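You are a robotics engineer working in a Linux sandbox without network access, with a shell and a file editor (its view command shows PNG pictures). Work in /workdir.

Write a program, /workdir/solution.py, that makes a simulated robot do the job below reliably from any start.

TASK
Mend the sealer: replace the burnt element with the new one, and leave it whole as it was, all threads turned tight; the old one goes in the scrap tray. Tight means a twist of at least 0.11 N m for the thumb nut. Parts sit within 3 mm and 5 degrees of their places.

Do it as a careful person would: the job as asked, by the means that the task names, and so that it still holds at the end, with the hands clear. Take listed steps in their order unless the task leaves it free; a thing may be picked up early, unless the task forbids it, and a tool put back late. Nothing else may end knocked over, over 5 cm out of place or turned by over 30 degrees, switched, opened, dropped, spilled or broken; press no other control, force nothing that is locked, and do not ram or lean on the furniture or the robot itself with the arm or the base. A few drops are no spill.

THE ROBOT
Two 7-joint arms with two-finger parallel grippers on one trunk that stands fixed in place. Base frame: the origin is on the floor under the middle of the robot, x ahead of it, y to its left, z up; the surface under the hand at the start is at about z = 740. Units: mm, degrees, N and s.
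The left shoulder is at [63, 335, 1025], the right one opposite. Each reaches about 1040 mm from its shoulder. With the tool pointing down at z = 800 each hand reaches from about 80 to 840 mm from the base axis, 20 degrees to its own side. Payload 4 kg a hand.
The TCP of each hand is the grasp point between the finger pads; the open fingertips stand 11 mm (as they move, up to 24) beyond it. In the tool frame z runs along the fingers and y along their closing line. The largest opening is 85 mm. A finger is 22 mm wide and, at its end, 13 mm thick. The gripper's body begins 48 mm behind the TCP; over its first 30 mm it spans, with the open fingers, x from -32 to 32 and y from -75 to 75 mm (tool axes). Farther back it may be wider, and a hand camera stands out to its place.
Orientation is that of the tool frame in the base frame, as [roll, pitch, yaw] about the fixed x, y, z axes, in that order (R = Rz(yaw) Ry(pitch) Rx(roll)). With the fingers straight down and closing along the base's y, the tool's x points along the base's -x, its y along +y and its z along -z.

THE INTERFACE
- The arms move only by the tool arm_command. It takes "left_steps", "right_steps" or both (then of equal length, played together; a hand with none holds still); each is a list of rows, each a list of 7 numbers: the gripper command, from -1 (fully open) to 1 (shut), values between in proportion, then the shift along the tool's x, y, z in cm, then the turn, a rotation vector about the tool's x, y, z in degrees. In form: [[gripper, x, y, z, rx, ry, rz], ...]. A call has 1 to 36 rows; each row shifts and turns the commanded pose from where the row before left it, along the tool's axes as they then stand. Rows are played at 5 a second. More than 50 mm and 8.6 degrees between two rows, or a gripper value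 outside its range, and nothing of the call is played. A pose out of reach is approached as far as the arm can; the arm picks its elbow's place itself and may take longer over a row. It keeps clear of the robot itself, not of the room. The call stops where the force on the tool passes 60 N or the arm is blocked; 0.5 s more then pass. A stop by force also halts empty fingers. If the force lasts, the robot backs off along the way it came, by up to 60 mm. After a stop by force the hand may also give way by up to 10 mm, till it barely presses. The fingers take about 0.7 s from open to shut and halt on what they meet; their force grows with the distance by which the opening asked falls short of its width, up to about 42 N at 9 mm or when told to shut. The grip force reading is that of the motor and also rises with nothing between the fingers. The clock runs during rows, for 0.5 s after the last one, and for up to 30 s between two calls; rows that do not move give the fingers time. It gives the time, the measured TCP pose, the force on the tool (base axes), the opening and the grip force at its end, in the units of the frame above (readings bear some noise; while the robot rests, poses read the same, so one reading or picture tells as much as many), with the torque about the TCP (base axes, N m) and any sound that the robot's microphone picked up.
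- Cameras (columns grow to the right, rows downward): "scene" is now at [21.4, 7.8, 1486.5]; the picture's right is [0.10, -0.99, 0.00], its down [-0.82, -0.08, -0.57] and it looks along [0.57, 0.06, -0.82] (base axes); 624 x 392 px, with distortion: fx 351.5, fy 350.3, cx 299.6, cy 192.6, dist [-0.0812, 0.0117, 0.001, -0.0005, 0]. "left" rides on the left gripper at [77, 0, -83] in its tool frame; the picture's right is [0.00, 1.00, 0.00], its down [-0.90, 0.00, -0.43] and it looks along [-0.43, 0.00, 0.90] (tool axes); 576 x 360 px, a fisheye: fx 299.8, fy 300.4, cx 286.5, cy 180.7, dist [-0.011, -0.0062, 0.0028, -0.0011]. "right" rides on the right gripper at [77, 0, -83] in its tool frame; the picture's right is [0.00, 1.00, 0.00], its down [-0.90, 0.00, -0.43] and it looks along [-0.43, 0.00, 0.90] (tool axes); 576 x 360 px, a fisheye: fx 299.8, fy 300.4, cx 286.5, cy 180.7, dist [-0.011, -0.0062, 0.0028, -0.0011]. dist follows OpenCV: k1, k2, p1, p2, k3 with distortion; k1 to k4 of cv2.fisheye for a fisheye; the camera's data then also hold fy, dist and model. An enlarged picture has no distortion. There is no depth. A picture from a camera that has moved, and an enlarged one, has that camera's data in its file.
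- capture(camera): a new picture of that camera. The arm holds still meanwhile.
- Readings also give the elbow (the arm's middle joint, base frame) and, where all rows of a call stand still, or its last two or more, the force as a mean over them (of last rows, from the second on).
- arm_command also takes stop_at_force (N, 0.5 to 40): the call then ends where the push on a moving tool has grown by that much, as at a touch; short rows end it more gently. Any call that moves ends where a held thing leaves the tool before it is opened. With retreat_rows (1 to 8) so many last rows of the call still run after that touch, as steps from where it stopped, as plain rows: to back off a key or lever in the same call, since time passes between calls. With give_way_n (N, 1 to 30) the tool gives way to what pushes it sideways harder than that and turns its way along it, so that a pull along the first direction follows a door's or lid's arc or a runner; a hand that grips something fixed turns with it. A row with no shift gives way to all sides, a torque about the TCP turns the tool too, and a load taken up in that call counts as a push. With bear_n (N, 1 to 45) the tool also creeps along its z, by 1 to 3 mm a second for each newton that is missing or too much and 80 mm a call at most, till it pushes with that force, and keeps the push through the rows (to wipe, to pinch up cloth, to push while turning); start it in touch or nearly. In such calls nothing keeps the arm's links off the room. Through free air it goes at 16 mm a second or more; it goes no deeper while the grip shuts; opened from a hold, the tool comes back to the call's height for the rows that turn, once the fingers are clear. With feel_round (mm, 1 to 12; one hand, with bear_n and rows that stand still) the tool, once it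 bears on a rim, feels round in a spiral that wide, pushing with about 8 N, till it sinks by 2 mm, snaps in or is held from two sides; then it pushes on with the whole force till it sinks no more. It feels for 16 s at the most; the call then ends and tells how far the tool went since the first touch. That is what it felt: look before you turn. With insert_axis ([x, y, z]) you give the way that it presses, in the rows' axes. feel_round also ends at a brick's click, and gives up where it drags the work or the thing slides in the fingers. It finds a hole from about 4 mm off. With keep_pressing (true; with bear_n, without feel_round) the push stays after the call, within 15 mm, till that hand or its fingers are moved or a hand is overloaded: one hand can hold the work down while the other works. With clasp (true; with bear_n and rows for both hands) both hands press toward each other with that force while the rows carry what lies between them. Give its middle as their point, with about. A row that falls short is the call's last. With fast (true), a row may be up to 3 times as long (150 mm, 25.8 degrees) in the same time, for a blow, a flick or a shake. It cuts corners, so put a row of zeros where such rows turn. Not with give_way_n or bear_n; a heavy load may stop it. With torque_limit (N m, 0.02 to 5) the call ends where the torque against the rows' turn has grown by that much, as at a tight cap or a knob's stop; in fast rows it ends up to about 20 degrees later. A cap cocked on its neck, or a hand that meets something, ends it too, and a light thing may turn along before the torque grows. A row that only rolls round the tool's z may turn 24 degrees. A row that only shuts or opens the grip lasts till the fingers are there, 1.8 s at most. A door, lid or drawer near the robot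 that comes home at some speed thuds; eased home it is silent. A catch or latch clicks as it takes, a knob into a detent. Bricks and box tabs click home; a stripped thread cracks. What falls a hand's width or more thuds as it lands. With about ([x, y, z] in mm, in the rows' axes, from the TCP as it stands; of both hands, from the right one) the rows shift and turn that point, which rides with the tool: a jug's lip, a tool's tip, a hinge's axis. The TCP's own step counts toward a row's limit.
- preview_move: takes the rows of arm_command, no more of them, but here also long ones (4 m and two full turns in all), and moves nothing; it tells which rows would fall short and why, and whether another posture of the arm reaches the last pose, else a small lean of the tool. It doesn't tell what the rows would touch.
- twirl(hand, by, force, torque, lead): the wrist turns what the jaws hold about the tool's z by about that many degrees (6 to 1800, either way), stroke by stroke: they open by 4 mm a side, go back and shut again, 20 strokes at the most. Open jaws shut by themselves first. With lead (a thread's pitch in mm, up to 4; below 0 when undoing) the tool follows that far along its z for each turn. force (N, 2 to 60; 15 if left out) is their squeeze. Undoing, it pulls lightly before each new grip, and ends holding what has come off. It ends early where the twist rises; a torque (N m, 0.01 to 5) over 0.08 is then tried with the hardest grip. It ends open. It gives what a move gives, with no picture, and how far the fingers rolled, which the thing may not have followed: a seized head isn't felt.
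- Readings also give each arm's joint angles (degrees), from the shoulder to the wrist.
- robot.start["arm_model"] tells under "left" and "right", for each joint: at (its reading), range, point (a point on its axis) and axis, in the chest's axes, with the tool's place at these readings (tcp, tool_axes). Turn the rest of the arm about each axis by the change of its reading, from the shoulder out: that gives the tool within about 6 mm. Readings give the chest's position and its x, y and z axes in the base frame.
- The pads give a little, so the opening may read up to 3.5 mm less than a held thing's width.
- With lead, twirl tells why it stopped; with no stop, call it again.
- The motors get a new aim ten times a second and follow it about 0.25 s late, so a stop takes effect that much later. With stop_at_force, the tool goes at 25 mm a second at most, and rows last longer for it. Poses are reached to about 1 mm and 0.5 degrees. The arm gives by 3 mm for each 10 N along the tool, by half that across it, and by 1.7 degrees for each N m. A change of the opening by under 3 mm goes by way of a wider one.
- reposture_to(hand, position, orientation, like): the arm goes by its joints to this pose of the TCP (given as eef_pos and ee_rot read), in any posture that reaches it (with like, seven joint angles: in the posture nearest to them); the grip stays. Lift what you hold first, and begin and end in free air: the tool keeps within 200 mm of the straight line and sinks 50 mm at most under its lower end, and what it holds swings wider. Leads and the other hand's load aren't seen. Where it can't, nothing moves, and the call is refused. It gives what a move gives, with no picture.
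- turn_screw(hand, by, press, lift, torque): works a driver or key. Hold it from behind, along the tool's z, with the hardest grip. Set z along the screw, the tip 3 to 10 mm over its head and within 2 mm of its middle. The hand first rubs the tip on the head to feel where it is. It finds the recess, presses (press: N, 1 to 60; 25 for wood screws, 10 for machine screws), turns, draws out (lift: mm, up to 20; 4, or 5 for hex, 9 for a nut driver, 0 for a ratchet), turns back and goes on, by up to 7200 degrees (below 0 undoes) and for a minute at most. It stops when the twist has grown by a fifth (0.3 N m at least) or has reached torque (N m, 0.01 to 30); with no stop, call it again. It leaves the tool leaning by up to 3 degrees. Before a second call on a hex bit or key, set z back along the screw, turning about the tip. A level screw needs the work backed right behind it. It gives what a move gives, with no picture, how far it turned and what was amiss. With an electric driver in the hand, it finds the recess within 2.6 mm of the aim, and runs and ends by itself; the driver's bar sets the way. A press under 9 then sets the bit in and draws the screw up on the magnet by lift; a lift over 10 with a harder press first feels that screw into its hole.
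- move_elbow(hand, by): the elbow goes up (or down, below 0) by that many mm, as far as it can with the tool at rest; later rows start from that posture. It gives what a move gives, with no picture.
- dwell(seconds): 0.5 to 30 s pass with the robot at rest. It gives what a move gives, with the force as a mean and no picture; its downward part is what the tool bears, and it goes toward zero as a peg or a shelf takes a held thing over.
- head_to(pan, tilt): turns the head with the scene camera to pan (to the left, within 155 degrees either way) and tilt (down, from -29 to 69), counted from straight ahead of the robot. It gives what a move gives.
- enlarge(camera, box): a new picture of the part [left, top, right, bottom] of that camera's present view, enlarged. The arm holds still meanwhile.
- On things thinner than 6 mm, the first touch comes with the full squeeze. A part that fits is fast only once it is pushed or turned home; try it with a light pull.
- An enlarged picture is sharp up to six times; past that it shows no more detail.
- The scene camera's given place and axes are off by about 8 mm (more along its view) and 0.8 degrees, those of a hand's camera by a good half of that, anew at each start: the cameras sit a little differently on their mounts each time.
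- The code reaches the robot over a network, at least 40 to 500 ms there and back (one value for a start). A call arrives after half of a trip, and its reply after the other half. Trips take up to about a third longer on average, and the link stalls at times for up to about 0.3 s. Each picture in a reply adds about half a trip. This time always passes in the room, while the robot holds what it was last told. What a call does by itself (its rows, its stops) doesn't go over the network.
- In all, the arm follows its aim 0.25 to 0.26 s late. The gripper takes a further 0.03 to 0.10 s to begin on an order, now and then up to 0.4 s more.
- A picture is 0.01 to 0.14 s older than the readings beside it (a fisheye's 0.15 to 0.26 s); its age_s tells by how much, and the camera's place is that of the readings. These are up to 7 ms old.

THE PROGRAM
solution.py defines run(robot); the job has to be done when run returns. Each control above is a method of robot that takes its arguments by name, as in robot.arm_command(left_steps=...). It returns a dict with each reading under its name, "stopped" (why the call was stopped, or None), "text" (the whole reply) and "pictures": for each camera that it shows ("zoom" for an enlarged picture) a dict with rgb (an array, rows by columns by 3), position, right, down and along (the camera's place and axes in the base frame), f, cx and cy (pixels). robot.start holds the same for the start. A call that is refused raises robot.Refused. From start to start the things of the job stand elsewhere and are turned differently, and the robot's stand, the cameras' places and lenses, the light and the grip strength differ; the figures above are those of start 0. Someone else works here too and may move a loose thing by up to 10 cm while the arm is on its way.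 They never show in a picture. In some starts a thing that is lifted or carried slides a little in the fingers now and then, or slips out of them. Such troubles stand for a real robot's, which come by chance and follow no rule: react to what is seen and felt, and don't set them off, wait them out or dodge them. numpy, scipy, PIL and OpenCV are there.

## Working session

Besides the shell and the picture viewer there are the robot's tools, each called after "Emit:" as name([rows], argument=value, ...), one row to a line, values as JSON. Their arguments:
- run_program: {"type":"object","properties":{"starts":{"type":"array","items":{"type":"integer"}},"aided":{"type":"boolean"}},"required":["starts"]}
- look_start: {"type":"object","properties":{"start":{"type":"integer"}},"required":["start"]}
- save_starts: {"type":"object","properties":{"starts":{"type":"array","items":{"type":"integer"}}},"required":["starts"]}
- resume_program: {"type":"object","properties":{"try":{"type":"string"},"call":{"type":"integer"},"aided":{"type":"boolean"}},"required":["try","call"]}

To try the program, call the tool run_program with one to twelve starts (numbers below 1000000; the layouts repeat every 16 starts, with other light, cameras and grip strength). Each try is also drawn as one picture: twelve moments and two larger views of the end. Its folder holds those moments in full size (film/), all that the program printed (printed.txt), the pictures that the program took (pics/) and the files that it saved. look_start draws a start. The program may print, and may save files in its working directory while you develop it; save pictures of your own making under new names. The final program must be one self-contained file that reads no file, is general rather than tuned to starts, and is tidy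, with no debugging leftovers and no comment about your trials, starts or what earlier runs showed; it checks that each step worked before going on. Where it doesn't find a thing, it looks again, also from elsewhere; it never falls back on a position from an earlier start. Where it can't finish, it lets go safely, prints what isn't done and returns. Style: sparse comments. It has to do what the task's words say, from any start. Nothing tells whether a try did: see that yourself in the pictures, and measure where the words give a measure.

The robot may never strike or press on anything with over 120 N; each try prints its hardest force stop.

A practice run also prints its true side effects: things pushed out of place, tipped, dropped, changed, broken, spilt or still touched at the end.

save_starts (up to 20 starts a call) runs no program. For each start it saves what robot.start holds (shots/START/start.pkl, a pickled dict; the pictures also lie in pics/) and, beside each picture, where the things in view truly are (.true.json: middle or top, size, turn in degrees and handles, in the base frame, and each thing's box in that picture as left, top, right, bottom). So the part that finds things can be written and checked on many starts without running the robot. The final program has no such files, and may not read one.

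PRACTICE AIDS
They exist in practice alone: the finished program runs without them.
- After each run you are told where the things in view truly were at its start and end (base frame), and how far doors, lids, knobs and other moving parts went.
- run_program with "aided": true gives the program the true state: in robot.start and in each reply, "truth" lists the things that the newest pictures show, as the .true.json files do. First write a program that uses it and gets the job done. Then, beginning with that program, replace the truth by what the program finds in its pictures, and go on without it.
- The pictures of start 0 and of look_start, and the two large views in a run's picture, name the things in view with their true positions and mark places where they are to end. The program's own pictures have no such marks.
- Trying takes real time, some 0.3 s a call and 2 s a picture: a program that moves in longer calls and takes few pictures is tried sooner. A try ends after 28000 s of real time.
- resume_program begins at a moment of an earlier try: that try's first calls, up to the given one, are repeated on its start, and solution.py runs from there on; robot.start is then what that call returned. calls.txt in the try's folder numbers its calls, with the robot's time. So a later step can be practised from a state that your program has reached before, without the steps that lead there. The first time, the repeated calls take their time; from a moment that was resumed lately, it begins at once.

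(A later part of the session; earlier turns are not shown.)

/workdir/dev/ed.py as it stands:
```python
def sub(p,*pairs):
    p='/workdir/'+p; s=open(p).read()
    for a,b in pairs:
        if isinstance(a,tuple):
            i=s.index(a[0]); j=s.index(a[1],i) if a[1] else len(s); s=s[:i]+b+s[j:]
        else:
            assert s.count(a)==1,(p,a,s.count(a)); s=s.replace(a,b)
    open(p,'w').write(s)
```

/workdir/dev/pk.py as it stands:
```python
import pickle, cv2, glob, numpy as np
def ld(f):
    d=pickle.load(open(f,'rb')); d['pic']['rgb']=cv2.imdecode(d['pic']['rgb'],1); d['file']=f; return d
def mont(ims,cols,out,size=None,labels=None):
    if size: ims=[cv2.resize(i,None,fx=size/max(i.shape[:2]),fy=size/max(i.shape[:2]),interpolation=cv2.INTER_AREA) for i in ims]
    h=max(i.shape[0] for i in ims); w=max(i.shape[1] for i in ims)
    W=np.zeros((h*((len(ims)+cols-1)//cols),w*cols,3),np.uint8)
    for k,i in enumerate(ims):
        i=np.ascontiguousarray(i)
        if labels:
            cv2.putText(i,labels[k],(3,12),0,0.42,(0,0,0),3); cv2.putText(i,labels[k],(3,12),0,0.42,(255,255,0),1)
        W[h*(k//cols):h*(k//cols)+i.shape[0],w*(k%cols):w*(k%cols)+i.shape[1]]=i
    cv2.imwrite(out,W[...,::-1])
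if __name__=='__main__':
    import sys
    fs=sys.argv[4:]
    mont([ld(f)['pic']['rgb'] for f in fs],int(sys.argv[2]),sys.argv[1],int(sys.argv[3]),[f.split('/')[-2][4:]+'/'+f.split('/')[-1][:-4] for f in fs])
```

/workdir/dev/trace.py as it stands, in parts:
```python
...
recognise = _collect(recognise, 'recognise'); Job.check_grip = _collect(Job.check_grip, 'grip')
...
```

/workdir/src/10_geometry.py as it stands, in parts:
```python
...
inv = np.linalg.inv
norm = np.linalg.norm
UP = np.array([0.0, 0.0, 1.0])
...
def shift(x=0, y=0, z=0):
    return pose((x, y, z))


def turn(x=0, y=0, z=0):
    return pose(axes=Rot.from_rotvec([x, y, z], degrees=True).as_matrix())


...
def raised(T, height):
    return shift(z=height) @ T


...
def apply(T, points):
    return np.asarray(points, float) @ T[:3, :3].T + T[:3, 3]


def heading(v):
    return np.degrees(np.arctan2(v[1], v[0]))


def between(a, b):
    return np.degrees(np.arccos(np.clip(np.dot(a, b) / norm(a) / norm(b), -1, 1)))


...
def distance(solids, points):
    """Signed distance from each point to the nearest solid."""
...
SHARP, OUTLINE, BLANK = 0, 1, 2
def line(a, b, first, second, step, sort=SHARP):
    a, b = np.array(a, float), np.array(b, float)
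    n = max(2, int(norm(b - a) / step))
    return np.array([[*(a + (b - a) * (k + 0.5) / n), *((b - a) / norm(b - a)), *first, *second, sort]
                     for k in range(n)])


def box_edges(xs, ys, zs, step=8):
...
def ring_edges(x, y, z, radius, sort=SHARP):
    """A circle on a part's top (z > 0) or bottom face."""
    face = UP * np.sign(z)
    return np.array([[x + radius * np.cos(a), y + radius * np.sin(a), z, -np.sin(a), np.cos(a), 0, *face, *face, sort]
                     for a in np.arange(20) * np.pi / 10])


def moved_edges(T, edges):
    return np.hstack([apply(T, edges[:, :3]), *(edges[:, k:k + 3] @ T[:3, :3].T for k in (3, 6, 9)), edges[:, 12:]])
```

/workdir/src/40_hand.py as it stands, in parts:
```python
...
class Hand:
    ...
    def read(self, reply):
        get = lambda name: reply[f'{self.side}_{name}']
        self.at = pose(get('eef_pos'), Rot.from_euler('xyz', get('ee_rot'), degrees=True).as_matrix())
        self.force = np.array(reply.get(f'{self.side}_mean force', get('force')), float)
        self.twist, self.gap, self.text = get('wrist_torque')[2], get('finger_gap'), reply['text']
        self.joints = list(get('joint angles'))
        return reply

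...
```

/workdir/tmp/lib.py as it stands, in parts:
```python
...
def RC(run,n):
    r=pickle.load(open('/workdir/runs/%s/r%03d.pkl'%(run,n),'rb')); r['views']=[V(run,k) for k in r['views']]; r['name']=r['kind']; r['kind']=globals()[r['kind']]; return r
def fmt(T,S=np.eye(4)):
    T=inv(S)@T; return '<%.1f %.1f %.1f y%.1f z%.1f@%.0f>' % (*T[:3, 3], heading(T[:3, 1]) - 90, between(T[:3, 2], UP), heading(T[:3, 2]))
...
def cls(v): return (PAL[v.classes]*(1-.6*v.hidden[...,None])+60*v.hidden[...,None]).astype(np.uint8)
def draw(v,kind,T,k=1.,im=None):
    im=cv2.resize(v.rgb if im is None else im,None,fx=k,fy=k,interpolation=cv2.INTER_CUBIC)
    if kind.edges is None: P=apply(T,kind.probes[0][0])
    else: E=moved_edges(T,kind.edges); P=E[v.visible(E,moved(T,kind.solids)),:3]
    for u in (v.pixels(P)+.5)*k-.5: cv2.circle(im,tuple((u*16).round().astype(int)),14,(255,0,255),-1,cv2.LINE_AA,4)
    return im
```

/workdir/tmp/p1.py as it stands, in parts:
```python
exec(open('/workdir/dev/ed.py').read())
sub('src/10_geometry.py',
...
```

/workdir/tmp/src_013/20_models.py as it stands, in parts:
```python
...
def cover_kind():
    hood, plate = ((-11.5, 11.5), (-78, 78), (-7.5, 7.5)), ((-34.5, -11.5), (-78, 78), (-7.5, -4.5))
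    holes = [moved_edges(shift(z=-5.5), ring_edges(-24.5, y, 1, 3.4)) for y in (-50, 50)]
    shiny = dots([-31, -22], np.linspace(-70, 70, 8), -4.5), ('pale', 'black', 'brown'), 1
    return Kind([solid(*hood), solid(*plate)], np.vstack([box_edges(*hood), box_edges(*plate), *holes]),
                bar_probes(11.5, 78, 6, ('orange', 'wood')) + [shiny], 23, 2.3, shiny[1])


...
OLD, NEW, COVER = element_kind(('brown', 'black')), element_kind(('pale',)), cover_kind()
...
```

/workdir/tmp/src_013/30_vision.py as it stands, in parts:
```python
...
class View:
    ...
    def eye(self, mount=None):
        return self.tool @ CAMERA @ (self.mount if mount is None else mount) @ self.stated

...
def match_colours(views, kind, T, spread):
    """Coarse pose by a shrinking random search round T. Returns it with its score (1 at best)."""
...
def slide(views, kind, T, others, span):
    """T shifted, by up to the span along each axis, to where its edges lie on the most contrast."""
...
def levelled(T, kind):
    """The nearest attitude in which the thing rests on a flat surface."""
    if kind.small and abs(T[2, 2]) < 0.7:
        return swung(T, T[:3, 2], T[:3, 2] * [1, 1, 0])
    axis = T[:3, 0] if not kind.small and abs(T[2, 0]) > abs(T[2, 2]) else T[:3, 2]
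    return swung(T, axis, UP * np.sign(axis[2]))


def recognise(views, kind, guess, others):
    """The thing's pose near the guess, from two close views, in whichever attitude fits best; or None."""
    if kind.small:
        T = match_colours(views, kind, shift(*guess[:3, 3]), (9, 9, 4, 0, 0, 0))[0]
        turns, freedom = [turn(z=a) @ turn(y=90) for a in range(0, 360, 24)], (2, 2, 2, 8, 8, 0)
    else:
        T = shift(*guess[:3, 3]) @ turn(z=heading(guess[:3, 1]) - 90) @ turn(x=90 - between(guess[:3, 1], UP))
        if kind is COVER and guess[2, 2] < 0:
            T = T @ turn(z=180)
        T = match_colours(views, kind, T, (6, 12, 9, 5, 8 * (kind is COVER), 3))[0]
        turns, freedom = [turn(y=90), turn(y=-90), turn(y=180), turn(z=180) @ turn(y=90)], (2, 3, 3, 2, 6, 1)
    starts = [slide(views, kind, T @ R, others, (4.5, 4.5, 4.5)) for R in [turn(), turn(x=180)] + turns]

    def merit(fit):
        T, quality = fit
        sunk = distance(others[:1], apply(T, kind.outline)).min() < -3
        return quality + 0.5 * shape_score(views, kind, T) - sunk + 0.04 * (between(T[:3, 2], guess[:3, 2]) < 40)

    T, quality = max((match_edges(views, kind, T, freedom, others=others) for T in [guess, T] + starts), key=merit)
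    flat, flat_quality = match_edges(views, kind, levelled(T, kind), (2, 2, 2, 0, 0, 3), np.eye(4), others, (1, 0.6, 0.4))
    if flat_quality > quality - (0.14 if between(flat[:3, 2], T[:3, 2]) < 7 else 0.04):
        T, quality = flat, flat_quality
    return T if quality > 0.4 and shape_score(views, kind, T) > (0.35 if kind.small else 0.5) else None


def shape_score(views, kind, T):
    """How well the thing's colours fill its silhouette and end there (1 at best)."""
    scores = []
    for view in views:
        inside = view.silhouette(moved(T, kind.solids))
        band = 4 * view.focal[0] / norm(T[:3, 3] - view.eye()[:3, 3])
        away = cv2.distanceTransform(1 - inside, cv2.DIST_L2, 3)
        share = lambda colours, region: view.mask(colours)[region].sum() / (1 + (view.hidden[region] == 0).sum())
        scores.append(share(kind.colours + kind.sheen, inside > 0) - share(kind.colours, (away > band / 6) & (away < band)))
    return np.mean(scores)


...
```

```bash
cd /workdir && for r in 3 12 5 15; do echo == $r; cut -c8-230 runs/016_start$r/log.txt; done
```

```text
== 3
 retired left -28 -14 17 102 4 91 85
 retired right -7 -18 30 103 8 92 76
 over right 31 23 -11 75 4 81 137
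 plumb 0 41 38 -10 73 6 68 127
 ~ <433.4 72.3 914.2 y0.1 z150.1@90> [-0.9 -1.   0.8] tz -0.01 gap 85.0 ['right hand out of reach, approached as far as the arm can: row 1']
 tilt 30 13 34 -30 100 -13 32 154 -> 18 32 -22 100 -22 33 161
 ~ <433.7 72.6 897.1 y-0.1 z120.0@90> [ 0.2  0.5 -0.1] tz 0.01 gap 85.0 ['right hand out of reach, approached as far as the arm can: row 1']
 tilt 60 -20 65 -67 114 -9 4 176 -> -20 65 -66 114 -9 4 176
 ~ <433.5 71.9 882.3 y0.1 z90.2@90> [-0.2 -0.6  0.8] tz 0.00 gap 85.0 ['right hand out of reach, approached as far as the arm can: row 1']
 tilt 90 -32 111 -81 112 26 8 176 -> -32 111 -81 112 26 8 176
 over left 6 11 -12 91 2 77 161
 plumb 180 20 24 19 98 -9 58 2
 ~ <494.2 245.4 913.3 y-180.1 z150.0@-90> [ 0.9 -0.2  0.1] tz 0.02 gap 85.2 ['left hand out of reach, approached as far as the arm can: row 1']
 tilt 30 -3 29 8 103 -39 61 34 -> -3 29 8 103 -39 61 34
 ~ <493.4 213.0 896.9 y-180.3 z120.1@-90> [ 0.   0.2 -0.8] tz -0.03 gap 85.2 ['left hand out of reach, approached as far as the arm can: row 1']
 tilt 60 -20 45 -1 104 -57 72 59 -> -20 45 -1 104 -57 72 59
 ~ <494.3 178.9 878.9 y-89.9 z90.0@-90> [ 1.  -0.1 -0.4] tz -0.03 gap 85.2 ['left hand out of reach, approached as far as the arm can: row 1']
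 tilt 90 -27 68 -11 98 -64 85 73 -> -20 67 0 99 -69 93 77
 met [495.  109.2 880. ] [433.5  71.9 882.3] -15 67 -5 102 -76 87 78
 ~ <492.6 280.9 880.0 y-180.4 z119.9@-90> [ 0.3  0.2 -0.5] tz -0.01 gap 85.2 ['left hand out of reach, approached as far as the arm can: row 1']
 untilt 60 -18 49 13 99 -58 84 66 -> -18 49 13 99 -58 84 66
 ~ <493.4 280.4 879.5 y-180.0 z149.9@-90> [0.5 0.2 0.7] tz 0.00 gap 85.2 ['left hand out of reach, approached as far as the arm can: row 1']
 untilt 30 1 34 21 104 -46 64 47 -> -8 33 8 103 -40 59 41
 ~ <493.5 280.7 879.2 y-180.2 z179.9@-135> [ 0.2 -0.2  0.1] tz 0.04 gap 85.2 ['left hand out of reach, approached as far as the arm can: row 1']
 untilt 0 21 29 21 103 -13 50 6 -> 21 29 21 103 -13 50 6
 retired left -29 -15 16 103 3 91 85
 ~ <433.3 71.6 881.4 y0.1 z120.1@90> [-1.  0.  0.] tz 0.05 gap 85.0 ['right hand out of reach, approached as far as the arm can: row 1']
 untilt 60 -20 68 -66 115 13 2 156 -> -20 68 -66 115 13 2 156
 ~ <434.3 71.1 881.8 y0.0 z149.9@90> [-0.2  0.7  0.3] tz 0.01 gap 85.0 ['right hand out of reach, approached as far as the arm can: row 1']
 untilt 30 4 42 -45 101 9 26 135 -> 15 36 -26 102 -19 27 161
 ~ <433.8 71.5 880.7 y0.0 z179.8@90> [0.3 0.2 0.4] tz 0.01 gap 85.0 ['right hand out of reach, approached as far as the arm can: row 1']
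 untilt 0 45 40 -2 78 1 60 132 -> 45 40 -2 78 1 60 132
 retired right 2 -20 34 103 11 93 71
 over right 36 22 -2 76 1 81 140
 plumb 180 59 46 36 63 -26 77 -26
 ~ <495.5 71.4 915.5 y-180.0 z150.0@90> [-0.1  0.  -1. ] tz -0.03 gap 85.0 ['right hand out of reach, approached as far as the arm can: row 1']
 tilt 30 43 36 22 90 -52 53 6 -> 35 35 9 90 -44 48 0
 ~ <494.5 72.1 898.2 y-179.8 z120.1@90> [-0.5 -0.2 -0.1] tz 0.01 gap 85.0 ['right hand out of reach, approached as far as the arm can: row 1']
 tilt 60 -5 51 -35 104 -70 32 48 -> 6 46 -16 104 -81 45 53
 ~ <493.3 72.2 880.9 y-243.4 z90.1@90> [-0.3  0.3  0.4] tz 0.01 gap 85.0 ['right hand out of reach, approached as far as the arm can: row 1']
 tilt 90 -5 71 -25 102 -90 66 82 -> 10 66 -1 103 -101 86 80
 over left 7 11 -11 91 2 77 161
 plumb 0 0 17 -9 108 3 54 169
 ~ <433.9 247.0 913.3 y-0.3 z150.0@-90> [-0.6 -0.3  0.1] tz 0.01 gap 85.2 ['left hand out of reach, approached as far as the arm can: row 1']
 tilt 30 -51 37 -59 112 2 45 176 -> -51 37 -59 112 2 45 176
 ~ <433.5 214.3 897.1 y-0.0 z120.2@-90> [-0.2 -0.7  1. ] tz 0.02 gap 85.2 ['left hand out of reach, approached as far as the arm can: row 1']
 tilt 60 -64 73 -75 113 13 41 176 -> -64 73 -75 113 13 41 176
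 ~ <434.7 179.1 878.8 y-270.0 z90.0@-90> [-0.3 -1.  -0.2] tz 0.00 gap 85.2 ['left hand out of reach, approached as far as the arm can: row 1']
 tilt 90 -67 114 -85 108 27 49 175 -> -67 114 -85 108 27 49 175
 met [433.5 109.5 879.9] [493.3  72.2 880.9] -59 115 -83 112 31 37 173
 ~ <433.1 280.9 877.8 y-0.1 z119.9@-90> [ 0.5 -0.5  0.3] tz 0.01 gap 85.2 ['left hand out of reach, approached as far as the arm can: row 1']
 untilt 60 -71 92 -91 107 37 60 158 -> -71 80 -78 107 21 53 175
 ~ <433.8 280.7 879.4 y0.1 z149.9@-90> [0.  0.5 0.3] tz 0.02 gap 85.2 ['left hand out of reach, approached as far as the arm can: row 1']
 untilt 30 -60 57 -78 112 33 50 151 -> -56 45 -62 113 13 44 171
 ~ <433.2 280.3 879.5 y-0.3 z179.8@-154> [ 0.4 -0.9 -0.6] tz 0.02 gap 85.2 ['left hand out of reach, approached as far as the arm can: row 1']
 untilt 0 -29 32 -51 112 32 51 140 -> -8 23 -21 113 11 45 161
 retired left -43 -14 7 102 1 91 90
 ~ <493.9 71.6 880.7 y-180.2 z119.9@90> [ 0.2 -0.7  0.3] tz 0.00 gap 85.0 ['right hand out of reach, approached as far as the arm can: row 1']
 untilt 60 22 46 8 105 -91 61 57 -> 22 46 8 105 -91 61 57
 ~ <494.0 72.2 881.2 y-180.1 z150.1@90> [-0.3  0.3 -0.2] tz 0.03 gap 85.0 ['right hand out of reach, approached as far as the arm can: row 1']
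 untilt 30 50 41 33 93 -63 55 14 -> 35 38 9 92 -48 44 5
 ~ <494.0 71.0 881.9 y-180.2 z179.9@-45> [-0.3  0.2  0.7] tz -0.01 gap 85.0 ['right hand out of reach, approached as far as the arm can: row 1']
 untilt 0 56 47 28 68 -22 69 -28 -> 53 46 22 68 -17 67 -31
 retired right -18 -16 23 103 6 92 81
== 12
 retired left -43 -13 6 102 1 91 90
 retired right -47 -14 4 102 0 91 91
 over right -8 11 -27 91 5 77 160
 plumb 0 8 25 -28 100 14 58 138
 ~ <434.3 -129.3 913.4 y0.2 z149.9@90> [ 0.3 -0.1  0.1] tz -0.02 gap 85.2 ['right hand out of reach, approached as far as the arm can: row 1']
 tilt 30 -30 33 -52 113 -4 36 167 -> -27 31 -48 113 -9 36 173
 ~ <434.3 -129.4 897.4 y0.3 z120.0@90> [ 0.2 -0.6  0.5] tz 0.02 gap 85.2 ['right hand out of reach, approached as far as the arm can: row 1']
 tilt 60 -52 69 -72 118 6 27 176 -> -52 69 -72 118 6 27 176
 ~ <434.2 -128.8 880.9 y-270.0 z90.0@90> [-1.   0.   0.8] tz 0.01 gap 85.2 ['right hand out of reach, approached as far as the arm can: row 1']
 tilt 90 -62 113 -83 111 27 39 176 -> -62 113 -82 111 27 39 176
 over left 13 30 -46 71 21 86 122
 plumb 180 29 31 0 85 0 62 -30
 ~ <493.9 46.3 914.9 y-179.9 z150.2@-90> [0.7 0.  0.5] tz 0.00 gap 85.5 ['left hand out of reach, approached as far as the arm can: row 1']
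 tilt 30 4 32 -18 99 -27 42 0 -> 14 30 -3 100 -38 46 8
 ~ <494.0 13.0 897.8 y-180.2 z120.0@-90> [ 0.2 -0.7 -0.1] tz 0.03 gap 85.5 ['left hand out of reach, approached as far as the arm can: row 1']
 tilt 60 -9 46 -23 108 -70 46 53 -> -4 44 -15 108 -74 50 55
 ~ <494.3 -20.1 880.9 y-0.1 z90.0@-90> [-0.4  0.2  0.5] tz 0.00 gap 85.5 ['left hand out of reach, approached as far as the arm can: row 1']
 tilt 90 -12 71 -25 103 -83 67 80 -> 1 67 -5 104 -92 84 81
 met [494.4 -91.5 881.3] [ 434.2 -128.8  880.9] 7 67 -9 101 -99 79 80
 ~ <494.7 81.2 880.7 y-180.1 z120.1@-90> [ 0.1  0.3 -0.3] tz 0.01 gap 85.5 ['left hand out of reach, approached as far as the arm can: row 1']
 untilt 60 3 45 8 109 -77 69 63 -> 3 45 8 109 -77 69 63
 ~ <494.1 80.1 881.3 y-180.1 z149.8@-90> [0.8 0.8 1. ] tz 0.01 gap 85.5 ['left hand out of reach, approached as far as the arm can: row 1']
 untilt 30 26 33 21 104 -55 53 29 -> 26 33 21 104 -55 53 29
 ~ <494.5 80.0 881.3 y-180.0 z179.8@27> [-0.3 -0.2  0.2] tz 0.00 gap 85.5 ['left hand out of reach, approached as far as the arm can: row 1']
 untilt 0 52 38 36 90 -25 59 -8 -> 40 35 17 90 -11 56 -20
 retired left -22 -15 20 102 5 92 82
 ~ <434.2 -129.2 880.8 y0.4 z119.9@90> [-0.6  0.2 -1.5] tz -0.02 gap 85.2 ['right hand out of reach, approached as far as the arm can: row 1']
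 untilt 60 -54 82 -82 118 39 32 147 -> -52 72 -71 118 10 26 175
 ~ <434.2 -128.9 880.7 y0.1 z149.8@90> [0.1 0.2 0.2] tz 0.00 gap 85.2 ['right hand out of reach, approached as far as the arm can: row 1']
 untilt 30 -34 45 -64 115 20 32 145 -> -24 35 -45 115 -10 31 175
 ~ <434.3 -128.6 881.0 y0.0 z179.9@-0> [-0.6  0.3  0.2] tz 0.00 gap 85.2 ['right hand out of reach, approached as far as the arm can: row 1']
 untilt 0 12 28 -21 104 13 49 138 -> 21 27 -9 104 6 48 146
 retired right -27 -15 18 102 4 91 84
 over right 7 10 -6 92 1 77 165
 plumb 180 40 29 23 90 -12 62 -13
 ~ <494.1 -129.1 914.2 y-180.1 z150.0@90> [0.6 0.2 0.3] tz 0.01 gap 85.2 ['right hand out of reach, approached as far as the arm can: row 1']
 tilt 30 12 28 8 103 -43 54 23 -> 12 28 8 103 -43 54 23
 ~ <494.6 -129.4 898.3 y-180.1 z120.2@90> [0.  0.  0.2] tz 0.01 gap 85.2 ['right hand out of reach, approached as far as the arm can: row 1']
 tilt 60 -10 43 -1 107 -66 66 58 -> -10 43 -1 107 -66 66 58
 ~ <494.4 -128.5 881.6 y-116.5 z90.1@90> [-0.6 -0.4  0.6] tz -0.04 gap 85.2 ['right hand out of reach, approached as far as the arm can: row 1']
 tilt 90 -21 67 -11 101 -70 83 76 -> -21 67 -10 101 -70 83 76
 over left 24 26 -25 72 11 84 131
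 plumb 0 16 28 -24 94 13 60 134
 ~ <434.1 46.7 914.3 y-0.2 z150.0@-90> [-0.3 -0.2 -0.5] tz -0.01 gap 85.5 ['left hand out of reach, approached as far as the arm can: row 1']
 tilt 30 -12 32 -45 109 -8 32 161 -> -4 28 -32 110 -22 34 174
 ~ <434.3 13.2 897.7 y-0.4 z120.1@-90> [-0.2 -0.3  0.5] tz 0.02 gap 85.5 ['left hand out of reach, approached as far as the arm can: row 1']
 tilt 60 -34 66 -69 118 -2 11 176 -> -34 66 -68 118 -2 11 176
 ~ <434.0 -20.0 881.2 y-135.0 z89.9@-90> [ 1.3 -0.2 -0.1] tz 0.01 gap 85.5 ['left hand out of reach, approached as far as the arm can: row 1']
 tilt 90 -40 112 -80 113 27 15 176 -> -40 112 -80 113 27 15 176
 met [434.2 -90.8 881.2] [ 494.4 -128.5  881.6] -29 114 -83 111 45 7 159
 ~ <433.8 79.6 881.9 y0.2 z120.0@-90> [0.2 0.4 0.6] tz -0.03 gap 85.5 ['left hand out of reach, approached as far as the arm can: row 1']
 untilt 60 -46 79 -79 119 40 23 142 -> -44 70 -70 119 7 18 174
 ~ <434.2 80.2 881.3 y0.1 z149.9@-90> [-1.   0.5 -0.5] tz 0.00 gap 85.5 ['left hand out of reach, approached as far as the arm can: row 1']
 untilt 30 -23 41 -57 113 12 29 147 -> -16 35 -43 113 -10 29 169
 ~ <433.9 80.1 881.2 y0.0 z179.9@-90> [1.  0.4 0.8] tz -0.02 gap 85.5 ['left hand out of reach, approached as far as the arm can: row 1']
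 untilt 0 19 31 -20 99 13 51 134 -> 30 29 -4 100 2 50 144
 retired left 1 -19 34 102 10 93 72
 ~ <494.5 -128.7 881.2 y-179.9 z119.9@90> [-0.6 -0.2 -0.4] tz -0.02 gap 85.2 ['right hand out of reach, approached as far as the arm can: row 1']
 untilt 60 -10 45 -1 108 -67 65 61 -> -10 45 -1 108 -67 65 61
 ~ <494.7 -128.5 881.2 y-180.2 z149.8@90> [-0.3 -0.5 -1.2] tz -0.02 gap 85.2 ['right hand out of reach, approached as far as the arm can: row 1']
 untilt 30 12 32 9 105 -47 51 28 -> 12 32 9 105 -47 51 28
 ~ <494.7 -128.9 881.8 y-180.1 z179.9@90> [ 0.3 -0.2  0. ] tz -0.03 gap 85.2 ['right hand out of reach, approached as far as the arm can: row 1']
 untilt 0 41 33 25 94 -17 55 -9 -> 36 33 17 94 -12 54 -14
 retired right -35 -14 12 102 2 91 87
== 5
 retired left 5 -20 36 103 12 93 69
 retired right -43 -14 6 103 1 91 89
 over right 2 -9 -16 111 -2 77 162
 plumb 0 15 10 -29 120 6 50 130
 ~ <284.1 -128.6 912.7 y0.2 z150.0@90> [0.  0.2 0.3] tz 0.00 gap 85.3 ['right hand out of reach, approached as far as the arm can: row 1']
 tilt 30 -45 20 -70 137 -19 25 176 -> -45 20 -70 137 -19 25 176
 ~ <283.9 -128.5 896.8 y-0.6 z120.0@90> [ 0.6 -0.3 -0.3] tz 0.01 gap 85.3 ['right hand out of reach, approached as far as the arm can: row 1']
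 tilt 60 -61 66 -72 145 8 8 176 -> -61 66 -72 145 7 8 176
 ~ <284.2 -128.9 880.5 y63.4 z90.1@90> [ 0.6  0.  -0.2] tz -0.02 gap 85.3 ['right hand out of reach, approached as far as the arm can: row 1']
 tilt 90 -77 113 -67 135 35 28 176 -> -78 112 -67 135 35 28 176
 over left 47 10 -9 92 1 77 123
 plumb 180 58 17 22 109 -8 54 -32
 ~ <343.9 45.7 915.5 y-180.1 z150.2@-90> [ 0.1 -0.2  0.8] tz -0.02 gap 85.2 ['left hand out of reach, approached as far as the arm can: row 1']
 tilt 30 24 16 0 125 -49 36 16 -> 24 16 0 125 -49 36 16
 ~ <344.0 13.4 897.8 y-180.2 z120.0@-90> [ 0.3  0.2 -0.3] tz -0.02 gap 85.2 ['left hand out of reach, approached as far as the arm can: row 1']
 tilt 60 1 37 -10 136 -95 52 82 -> 1 37 -10 136 -95 52 82
 ~ <343.9 -20.1 880.4 y-45.0 z89.9@-90> [-0.1  0.4  0.4] tz 0.00 gap 85.2 ['left hand out of reach, approached as far as the arm can: row 1']
 tilt 90 -4 71 -15 130 -95 76 111 -> 0 69 -9 130 -96 82 110
 met [343.8 -91.4 881.6] [ 284.2 -128.9  880.5] 8 70 -16 127 -107 80 110
 ~ <345.1 78.4 880.3 y-180.0 z119.9@-90> [-0.1 -0.3  0.2] tz 0.00 gap 85.2 ['left hand out of reach, approached as far as the arm can: row 1']
 untilt 60 0 39 4 137 -84 63 86 -> 0 39 4 137 -84 62 86
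 ~ <343.7 79.7 881.3 y-179.8 z149.8@-90> [ 0.5 -0.3  0.4] tz -0.02 gap 85.2 ['left hand out of reach, approached as far as the arm can: row 1']
 untilt 30 33 20 18 130 -63 40 37 -> 33 20 18 130 -63 40 37
 ~ <343.3 79.3 880.5 y-180.2 z179.9@90> [ 0.   0.3 -1.6] tz 0.01 gap 85.2 ['left hand out of reach, approached as far as the arm can: row 1']
 untilt 0 73 26 44 114 -24 48 -15 -> 69 24 37 114 -20 47 -20
 retired left 17 -24 41 103 15 95 62
 ~ <284.5 -128.5 880.4 y0.3 z120.0@90> [ 0.4  0.2 -0.3] tz -0.01 gap 85.3 ['right hand out of reach, approached as far as the arm can: row 1']
 untilt 60 -61 74 -74 144 53 11 133 -> -61 74 -74 144 53 11 133
 ~ <283.6 -128.9 879.9 y0.0 z149.9@90> [0.4 0.1 0.4] tz 0.00 gap 85.3 ['right hand out of reach, approached as far as the arm can: row 1']
 untilt 30 -43 51 -91 140 63 31 88 -> -37 27 -63 140 -14 15 172
 ~ <284.0 -129.1 880.1 y0.1 z179.9@-45> [ 0.4 -0.1  0.3] tz 0.04 gap 85.3 ['right hand out of reach, approached as far as the arm can: row 1']
 untilt 0 16 16 -30 125 13 40 123 -> 16 16 -30 125 13 40 123
 retired right -44 -14 6 102 1 91 90
 over right -1 -9 -18 111 -3 77 163
 plumb 180 18 15 -20 113 6 52 -42
 ~ <345.1 -128.6 914.4 y-179.8 z149.9@90> [ 0.1  0.  -0.3] tz -0.03 gap 85.3 ['right hand out of reach, approached as far as the arm can: row 1']
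 tilt 30 -31 21 -51 128 -23 31 3 -> -4 14 -16 129 -42 39 23
 ~ <344.0 -128.6 897.8 y-179.8 z120.2@90> [ 0.7  0.5 -0.3] tz 0.01 gap 85.3 ['right hand out of reach, approached as far as the arm can: row 1']
 tilt 60 -38 42 -34 134 -64 41 70 -> -15 36 -2 135 -71 60 80
 ~ <343.9 -128.9 881.4 y-63.7 z89.9@90> [ 0.  -0.7  0.1] tz 0.00 gap 85.3 ['right hand out of reach, approached as far as the arm can: row 1']
 tilt 90 -27 68 -7 128 -68 77 102 -> -27 68 -7 128 -68 77 102
 over left 56 10 2 92 0 77 125
 plumb 0 53 12 6 116 -1 51 133
 ~ <282.5 45.8 913.7 y-0.3 z150.0@-90> [ 0.4 -0.2  0.7] tz 0.00 gap 85.2 ['left hand out of reach, approached as far as the arm can: row 1']
 tilt 30 -13 17 -52 133 -30 20 172 -> -13 17 -52 133 -30 20 172
 ~ <285.6 13.1 897.7 y-0.2 z120.1@-90> [ 1.  -0.1  0. ] tz 0.03 gap 85.2 ['left hand out of reach, approached as far as the arm can: row 1']
 tilt 60 -34 82 -87 145 124 29 46 -> -34 82 -87 144 124 29 46
 ~ <285.6 13.1 897.7 y-0.2 z120.1@-90> [-0.3  0.1  0.3] tz 0.00 gap 85.2 ['left hand out of reach, approached as far as the arm can: row 1 (row 1: joint 4 at its end']
 FAIL a pose was out of reach left -34 82 -87 144 124 29 46 ['left hand out of reach, approached as far as the arm can: row 1 (row 1: joint 4 at its end (1 is at the shoulder); short by 9.0 mm and 8.0 degrees)']
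== 15
 retired left -10 -17 28 103 8 92 77
 retired right -21 -15 21 103 5 91 82
 over right 25 10 -33 94 5 76 121
 plumb 0 40 30 -31 93 17 61 103
 ~ <284.1 71.5 914.5 y0.1 z150.2@90> [ 0.7  0.1 -0.2] tz -0.01 gap 85.1 ['right hand out of reach, approached as far as the arm can: row 1']
 tilt 30 11 26 -47 120 5 16 123 -> 28 20 -24 121 -32 19 159
 ~ <284.5 71.5 897.1 y0.0 z120.0@90> [-1.3  0.7 -0.9] tz 0.02 gap 85.1 ['right hand out of reach, approached as far as the arm can: row 1']
 tilt 60 -14 66 -72 140 -13 -27 175 -> 24 36 -8 141 59 -54 90
 ~ <284.0 71.0 880.4 y-180.0 z90.0@90> [ 0.2 -0.2  0.6] tz 0.00 gap 85.1 ['right hand out of reach, approached as far as the arm can: row 1']
 tilt 90 11 74 -11 137 71 -88 123 -> 16 73 -6 137 71 -94 121
 over left 36 -8 8 111 1 76 151
 plumb 180 20 6 12 124 -2 49 -7
 ~ <344.1 247.2 913.1 y-180.1 z150.2@-90> [ 0.4 -0.2 -0.5] tz 0.01 gap 85.3 ['left hand out of reach, approached as far as the arm can: row 1']
 tilt 30 -15 14 -1 128 -37 51 41 -> -15 14 -1 128 -37 51 41
 ~ <343.9 214.1 896.5 y-180.1 z120.0@-90> [-0.4  0.7  0.3] tz -0.02 gap 85.3 ['left hand out of reach, approached as far as the arm can: row 1']
 tilt 60 -32 37 -6 130 -54 63 76 -> -32 37 -6 130 -54 63 76
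 ~ <343.8 180.1 879.8 y-180.0 z90.2@-90> [0.2 0.1 0.2] tz -0.02 gap 85.3 ['left hand out of reach, approached as far as the arm can: row 1']
 tilt 90 -39 68 -12 123 -56 73 93 -> -34 67 -6 124 -59 78 96
 met [343.5 109.2 878.7] [284.   71.  880.4] -28 69 -12 128 -70 72 102
 ~ <343.0 279.4 880.0 y-180.0 z120.0@-90> [ 0.  -0.2  0.6] tz 0.02 gap 85.3 ['left hand out of reach, approached as far as the arm can: row 1']
 untilt 60 -33 41 5 124 -48 71 80 -> -33 41 5 124 -48 72 80
 ~ <343.6 280.2 880.1 y-180.2 z149.9@-90> [ 0.3 -0.1  0.4] tz 0.01 gap 85.3 ['left hand out of reach, approached as far as the arm can: row 1']
 untilt 30 -13 20 9 129 -41 51 54 -> -13 20 9 129 -41 51 54
 ~ <343.1 280.4 879.9 y-179.9 z179.9@-45> [ 0.5 -0.3  0.2] tz -0.01 gap 85.3 ['left hand out of reach, approached as far as the arm can: row 1']
 untilt 0 35 13 30 129 -10 39 2 -> 35 13 30 129 -10 39 2
 retired left 1 -20 34 103 11 93 71
 ~ <284.0 70.9 880.2 y-0.3 z119.8@90> [ 0.3 -0.7  0.3] tz 0.01 gap 85.1 ['right hand out of reach, approached as far as the arm can: row 1']
 untilt 60 30 39 0 141 58 -61 91 -> 30 39 0 141 58 -61 91
 ~ <284.3 70.6 880.6 y0.0 z149.8@90> [ 0.4 -0.5  1. ] tz 0.01 gap 85.1 ['right hand out of reach, approached as far as the arm can: row 1']
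 untilt 30 50 22 4 124 112 -23 13 -> 50 22 4 124 112 -23 13
 ~ <283.6 71.2 881.4 y-0.2 z179.7@-45> [-0.2  0.2  0.2] tz -0.05 gap 85.1 ['right hand out of reach, approached as far as the arm can: row 1']
 untilt 0 84 33 36 99 156 -54 -39 -> 66 30 8 98 175 -51 -56
 retired right 69 20 148 103 169 -94 -60
 over right 114 33 101 96 146 -90 -11
 plumb 180 91 78 117 89 102 -116 -175
 tilt 30 91 63 99 115 91 -100 -154 -> 64 24 32 114 118 -43 -168
 ~ <343.5 70.6 898.9 y-178.6 z120.0@92> [ 0.   0.3 -0.8] tz 0.00 gap 85.1 ['right hand out of reach, approached as far as the arm can: row 1']
 tilt 60 36 37 16 131 75 -65 -107 -> 36 37 16 131 75 -65 -107
 ~ <344.0 69.8 882.4 y-88.3 z90.0@92> [-0.9  0.   1. ] tz -0.03 gap 85.1 ['right hand out of reach, approached as far as the arm can: row 1']
 tilt 90 21 67 5 127 74 -99 -76 -> 21 67 5 127 74 -99 -76
 over left 48 -9 18 111 2 77 149
 plumb 0 41 -2 29 133 1 49 166
 ~ <282.4 247.5 912.9 y0.0 z150.2@-90> [ 0.5 -0.6  0.5] tz 0.01 gap 85.3 ['left hand out of reach, approached as far as the arm can: row 1']
 tilt 30 95 -32 91 139 4 38 173 -> 95 -32 91 139 4 37 173
 ~ <283.6 214.3 896.7 y-0.4 z120.0@-90> [-0.1  0.8 -0.3] tz -0.01 gap 85.3 ['left hand out of reach, approached as far as the arm can: row 1']
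 tilt 60 95 -73 101 141 22 32 170 -> 96 -71 103 141 18 31 175
 ~ <283.7 180.5 879.7 y-179.9 z89.9@-90> [-0.8 -0.1  0.4] tz 0.03 gap 85.3 ['left hand out of reach, approached as far as the arm can: row 1']
 tilt 90 88 -114 111 134 34 43 175 -> 88 -114 111 134 34 43 175
 met [282.9 109.2 881. ] [344.   69.8 882.4] 100 -116 113 139 48 26 165
 ~ <284.7 281.3 879.9 y0.0 z120.0@-90> [-0.1  0.2 -0.1] tz -0.06 gap 85.3 ['left hand out of reach, approached as far as the arm can: row 1']
 untilt 60 86 -91 89 133 38 57 155 -> 86 -79 100 133 25 48 174
 ~ <283.9 280.9 879.5 y0.1 z149.9@-90> [-0.1  0.5 -0.6] tz 0.02 gap 85.3 ['left hand out of reach, approached as far as the arm can: row 1']
 untilt 30 96 -53 87 140 36 42 145 -> 96 -39 100 140 15 35 173
 ~ <283.4 281.0 880.2 y-0.1 z179.9@135> [-0.5 -0.4 -0.1] tz 0.00 gap 85.3 ['left hand out of reach, approached as far as the arm can: row 1']
 untilt 0 124 -16 103 139 25 39 139 -> 126 -13 107 139 21 38 145
 retired left 28 -29 43 103 20 98 53
 ~ <344.9 70.0 882.7 y-178.9 z119.9@91> [0.4 0.1 0.4] tz -0.01 gap 85.1 ['right hand out of reach, approached as far as the arm can: row 1']
 untilt 60 34 40 14 131 72 -65 -103 -> 34 40 14 131 72 -65 -103
 ~ <344.8 69.5 882.9 y-178.6 z149.7@91> [ 0.1  1.  -0.6] tz 0.01 gap 85.1 ['right hand out of reach, approached as far as the arm can: row 1']
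 untilt 30 58 27 25 117 112 -38 -160 -> 46 26 8 116 119 -31 -166
 ~ <343.7 70.1 882.3 y-178.5 z179.9@47> [ 1.3 -0.3  1.2] tz 0.00 gap 85.1 ['right hand out of reach, approached as far as the arm can: row 1']
 untilt 0 94 79 110 93 102 -109 -175 -> 94 79 110 93 102 -109 -175
 retired right 50 25 138 102 163 -98 -50
```

```bash
cd /workdir && cat > tmp/t4.py <<'E'
exec(open('/workdir/tmp/lib.py').read())
run,n=sys.argv[1],int(sys.argv[2])
r=RC(run,n); S=r['S']
print('guess',fmt(r['guess'],S))
for t in r['truth'] or []:
    if norm(np.array(t.get('centre',[0,0,0]))-r['guess'][:3,3])<40: print(t['name'],apply(inv(S),t['centre']),t['tilt'],t.get('yaw'))
_m=match_edges
def match_edges(v,k,T,*a,**kw):
    o=_m(v,k,T,*a,**kw); print(fmt(T,S),'->',fmt(o[0],S),'%.2f shape %.2f'%(o[1],shape_score(v,k,o[0]))); return o
T=recognise(r['views'],r['kind'],r['guess'],r['others'])
ims=[draw(v,r['kind'],T if T is not None else r['guess']) for v in r['views']]+[cls(v) for v in r['views']]
h=max(i.shape[0] for i in ims); w=max(i.shape[1] for i in ims)
ims=[np.pad(i,((0,h-i.shape[0]),(0,w-i.shape[1]),(0,0))) for i in ims]
im=np.vstack([np.hstack(ims[:2]),np.hstack(ims[2:])]); k=min(1,1100/max(im.shape))
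cv2.imwrite('/workdir/tmp/a.png',cv2.resize(im,None,fx=k,fy=k,interpolation=cv2.INTER_AREA)[...,::-1])
E
python tmp/t4.py 015_start3 31
```

```text
guess <-163.7 20.6 4.0 y-90.9 z1.5@-1>
element cover [-160.8    33.95   12.01] 175 -1.0
<-163.7 20.6 4.0 y-90.9 z1.5@-1> -> <-161.1 20.1 3.5 y-91.5 z5.1@52> 0.42 shape 0.93
<-162.7 21.2 5.1 y-89.4 z3.7@28> -> <-161.7 21.0 1.3 y-90.2 z5.6@75> 0.52 shape 0.88
<-160.0 22.1 1.5 y-89.4 z3.7@28> -> <-160.9 22.0 4.2 y-90.8 z5.2@-30> 0.43 shape 0.93
<-160.9 22.1 0.6 y-269.4 z176.3@-152> -> <-160.9 22.1 -0.1 y89.7 z174.9@103> 0.45 shape 0.89
<-162.7 23.0 1.5 y-89.4 z88.3@-89> -> <-162.3 22.8 -0.6 y-90.1 z87.1@-90> 0.37 shape 0.73
<-161.8 20.3 0.6 y-89.4 z91.7@91> -> <-162.4 21.7 -0.5 y-89.9 z85.1@90> 0.56 shape 0.55
<-161.8 22.1 5.1 y-89.4 z176.3@-152> -> <-161.7 20.8 1.6 y-90.5 z170.4@-97> 0.42 shape 0.40
<-161.8 20.3 0.6 y-269.4 z91.7@91> -> <-162.5 20.8 0.1 y89.8 z89.9@90> 0.39 shape 0.66
<-161.7 21.0 1.3 y-90.1 z0.0@75> -> <-161.5 21.2 -0.1 y-90.1 z0.0@75> 0.46 shape 0.89
```

View /workdir/tmp/a.png

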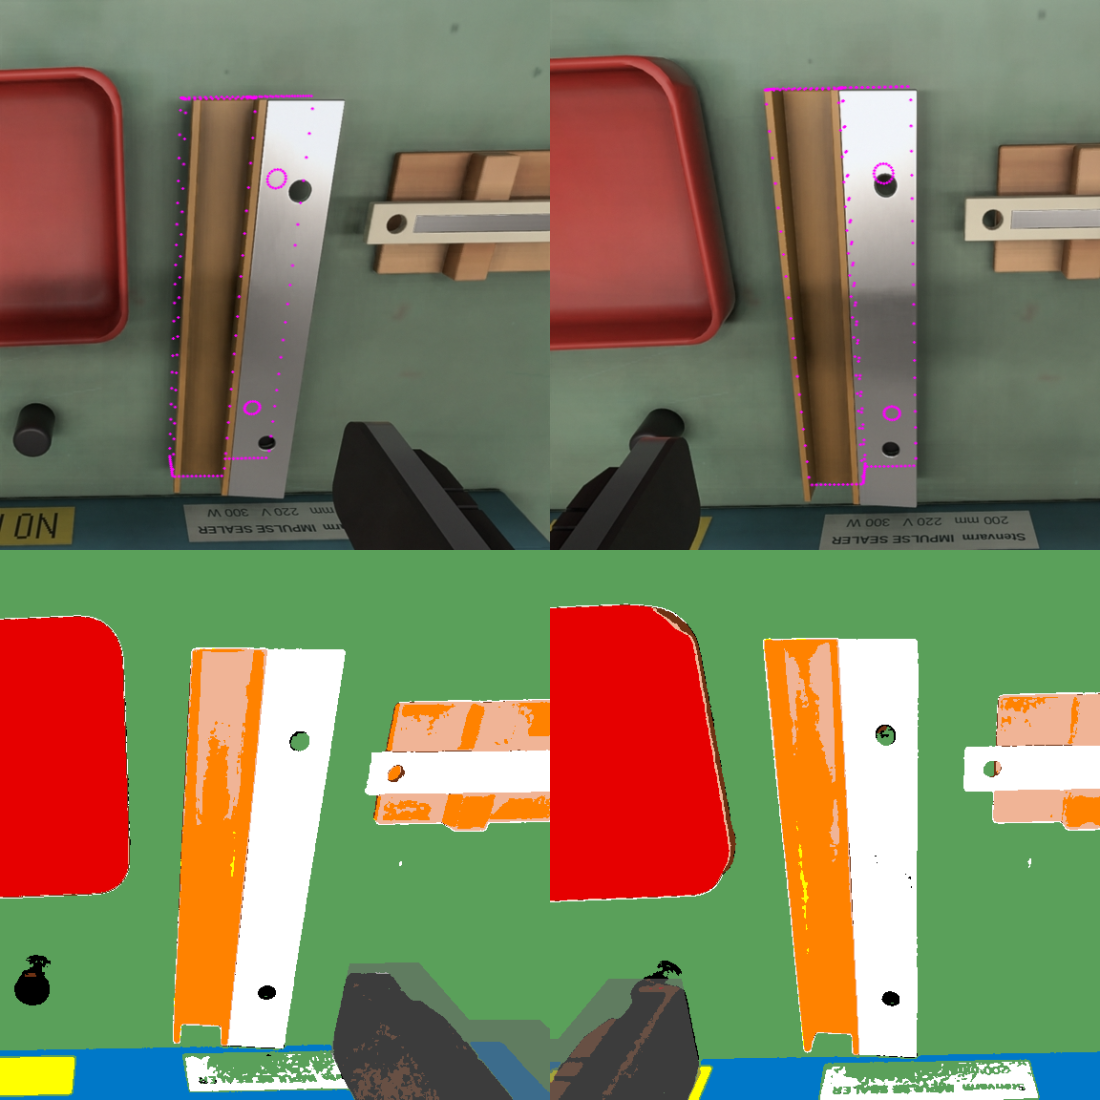

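```bash
cd /workdir && cat tmp/e1.py && cat > tmp/p2.py <<'E'
exec(open('/workdir/dev/ed.py').read())
sub('src/20_models.py',
('''    holes = [moved_edges(shift(z=-5.5), ring_edges(-24.5, y, 1, 3.4)) for y in (-50, 50)]
''','''    holes = [moved_edges(shift(z=-6), ring_edges(-24.5, y, z, 3.4)) for y in (-50, 50) for z in (-1.5, 1.5)]
    channel = [line((x, -76, z), (x, 76, z), z * UP, z * UP, 8, sort)
               for x in (-8.5, 8.5) for z, sort in ((-7.5, SHARP), (7.5, BLANK))]
'''),
("box_edges(*plate), *holes]),", "box_edges(*plate), *holes, *channel]),"))
sub('src/30_vision.py',
(("        T = match_colours(views, kind, shift(*guess[:3, 3]), (9", "def shape_score"), '''        T = match_colours(views, kind, shift(*guess[:3, 3]), (9, 9, 4, 0, 0, 0))[0]
        rough, freedom = [T], (2, 2, 2, 8, 8, 0)
        turned = [T @ turn(x=180)] + [T @ turn(z=a) @ turn(y=90) for a in range(0, 360, 24)]
    else:
        T = shift(*guess[:3, 3]) @ turn(z=heading(guess[:3, 1]) - 90) @ turn(x=90 - between(guess[:3, 1], UP))
        if kind is COVER and guess[2, 2] < 0:
            T = T @ turn(z=180)
        spread = (6, 12, 9, 5, 8 * (kind is COVER), 3)
        rough, freedom = [match_colours(views, kind, T @ turn(x=a), spread)[0] for a in (0, 180)], (2, 3, 3, 2, 6, 1)
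        turned = [T @ turn(y=a) for T in rough for a in (90, -90)]
        turned += [raised(T, 6) for T in rough] + [T @ turn(y=a) for T in rough for a in (25, -25)]
    starts = [guess] + rough + [slide(views, kind, T, others, (4.5, 4.5, 4.5)) for T in rough + turned]

    def sunk(T):
        return distance(others[:1], apply(T, kind.outline)).min() < -3.5

    def merit(fit):
        T, quality = fit
        return quality + 0.5 * shape_score(views, kind, T) - sunk(T) + 0.04 * (between(T[:3, 2], guess[:3, 2]) < 40)

    T, quality = max((match_edges(views, kind, T, freedom, others=others) for T in starts), key=merit)
    flat, flat_quality = match_edges(views, kind, levelled(T, kind), (2, 2, 2, 0, 0, 3), np.eye(4), others, (1, 0.6, 0.4))
    if flat_quality > quality - (0.14 if between(flat[:3, 2], T[:3, 2]) < 7 else 0.04):
        T, quality = flat, flat_quality
    good = quality > 0.4 and not sunk(T) and shape_score(views, kind, T) > (0.35 if kind.small else 0.5)
    return T if good else None


'''))
E
python tmp/p2.py; python tmp/t4.py 015_start3 31
```

```text
exec(open('/workdir/tmp/lib.py').read())
_me=match_edges; F=[]
def match_edges(*a,**k):
    r=_me(*a,**k); F.append(r); return r
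for f in sorted(sum((glob.glob('/workdir/runs/%s/r*.pkl'%a) for a in sys.argv[1:]),[])):
    run,n=f.split('/')[-2],int(f[-7:-4]); r=RC(run,n); F.clear(); t=time.time()
    G=r["guess"] if not os.environ.get("OFF") else shift(*np.random.default_rng(n).normal(0,4,3))@r["guess"]
    T=recognise(r["views"],r["kind"],G,r['others']); t=time.time()-t
    G=[(*x,shape_score(r['views'],r['kind'],x[0])) for x in F[:-1]]; K=lambda x:x[1]+.5*x[2]; b=max(G,key=K); o=max([x for x in G if between(x[0][:3,2],b[0][:3,2])>60],key=K)
    c=[x for x in r['truth'] or [] if 'centre' in x]; P=b[0] if T is None else T
    x=min(c,key=lambda x:norm(x['centre']-P[:3,3])) if c else None
    print(run[:3]+run[9:],n,r['name'],None if T is None else fmt(T,r['S']),'q%.2f s%.2f fl%.2f | o%.2f s%.2f z%.0f %.1fs'%(b[1],b[2],F[-1][1],o[1],o[2],between(o[0][:3,2],UP),t),x and (x['centre']-P[:3,3]).round(1), x and x['tilt'])
guess <-163.7 20.6 4.0 y-90.9 z1.5@-1>
element cover [-160.8    33.95   12.01] 175 -1.0
<-163.7 20.6 4.0 y-90.9 z1.5@-1> -> <-161.1 20.1 3.5 y-91.5 z5.1@52> 0.16 shape 0.93
<-162.7 21.2 5.1 y-89.4 z3.7@28> -> <-161.7 21.0 1.3 y-90.2 z5.6@75> 0.16 shape 0.88
<-161.9 21.0 15.5 y-269.3 z177.3@169> -> <-161.4 22.5 10.6 y89.1 z174.9@80> 0.71 shape 0.98
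<-160.0 22.1 1.5 y-89.4 z3.7@28> -> <-160.9 22.0 4.2 y-90.8 z5.2@-30> 0.21 shape 0.93
<-161.9 21.0 15.5 y-269.3 z177.3@169> -> <-161.4 22.5 10.6 y89.1 z174.9@80> 0.71 shape 0.98
<-162.7 23.0 1.5 y-89.4 z88.3@-89> -> <-162.1 22.6 -2.0 y-90.2 z85.8@-90> 0.39 shape 0.77
<-161.8 21.2 0.6 y-89.4 z91.7@91> -> <-162.3 22.2 -0.7 y-90.2 z84.4@90> 0.52 shape 0.50
<-161.0 21.9 11.0 y-269.3 z90.6@-89> -> <-161.9 22.1 9.8 y-269.9 z90.9@-90> 0.27 shape 0.54
<-161.9 22.8 11.0 y-269.3 z89.4@91> -> <-162.2 22.6 9.9 y-269.9 z90.6@90> 0.20 shape 0.65
<-160.0 23.0 13.8 y-89.4 z3.7@28> -> <-160.7 22.7 15.9 y-90.2 z4.3@20> 0.18 shape 0.95
<-161.9 20.1 17.0 y-269.3 z177.3@169> -> <-161.1 22.3 10.9 y89.4 z174.8@86> 0.65 shape 0.98
<-160.9 24.8 6.0 y-89.4 z23.5@-82> -> <-161.0 24.4 6.7 y-89.2 z25.4@-82> 0.26 shape 0.87
<-160.9 20.3 1.5 y-89.4 z26.9@84> -> <-161.2 20.2 2.8 y-90.0 z25.0@84> 0.21 shape 0.87
<-160.1 21.0 12.8 y-269.3 z155.4@-95> -> <-161.2 20.8 11.4 y89.6 z164.2@-96> 0.41 shape 0.93
<-161.9 23.7 11.9 y-269.3 z154.3@96> -> <-161.3 23.7 9.6 y89.8 z158.3@91> 0.41 shape 0.95
<-161.4 22.5 10.6 y89.2 z180.0@90> -> <-161.4 21.7 11.4 y88.9 z180.0@90> 0.56 shape 0.97
```

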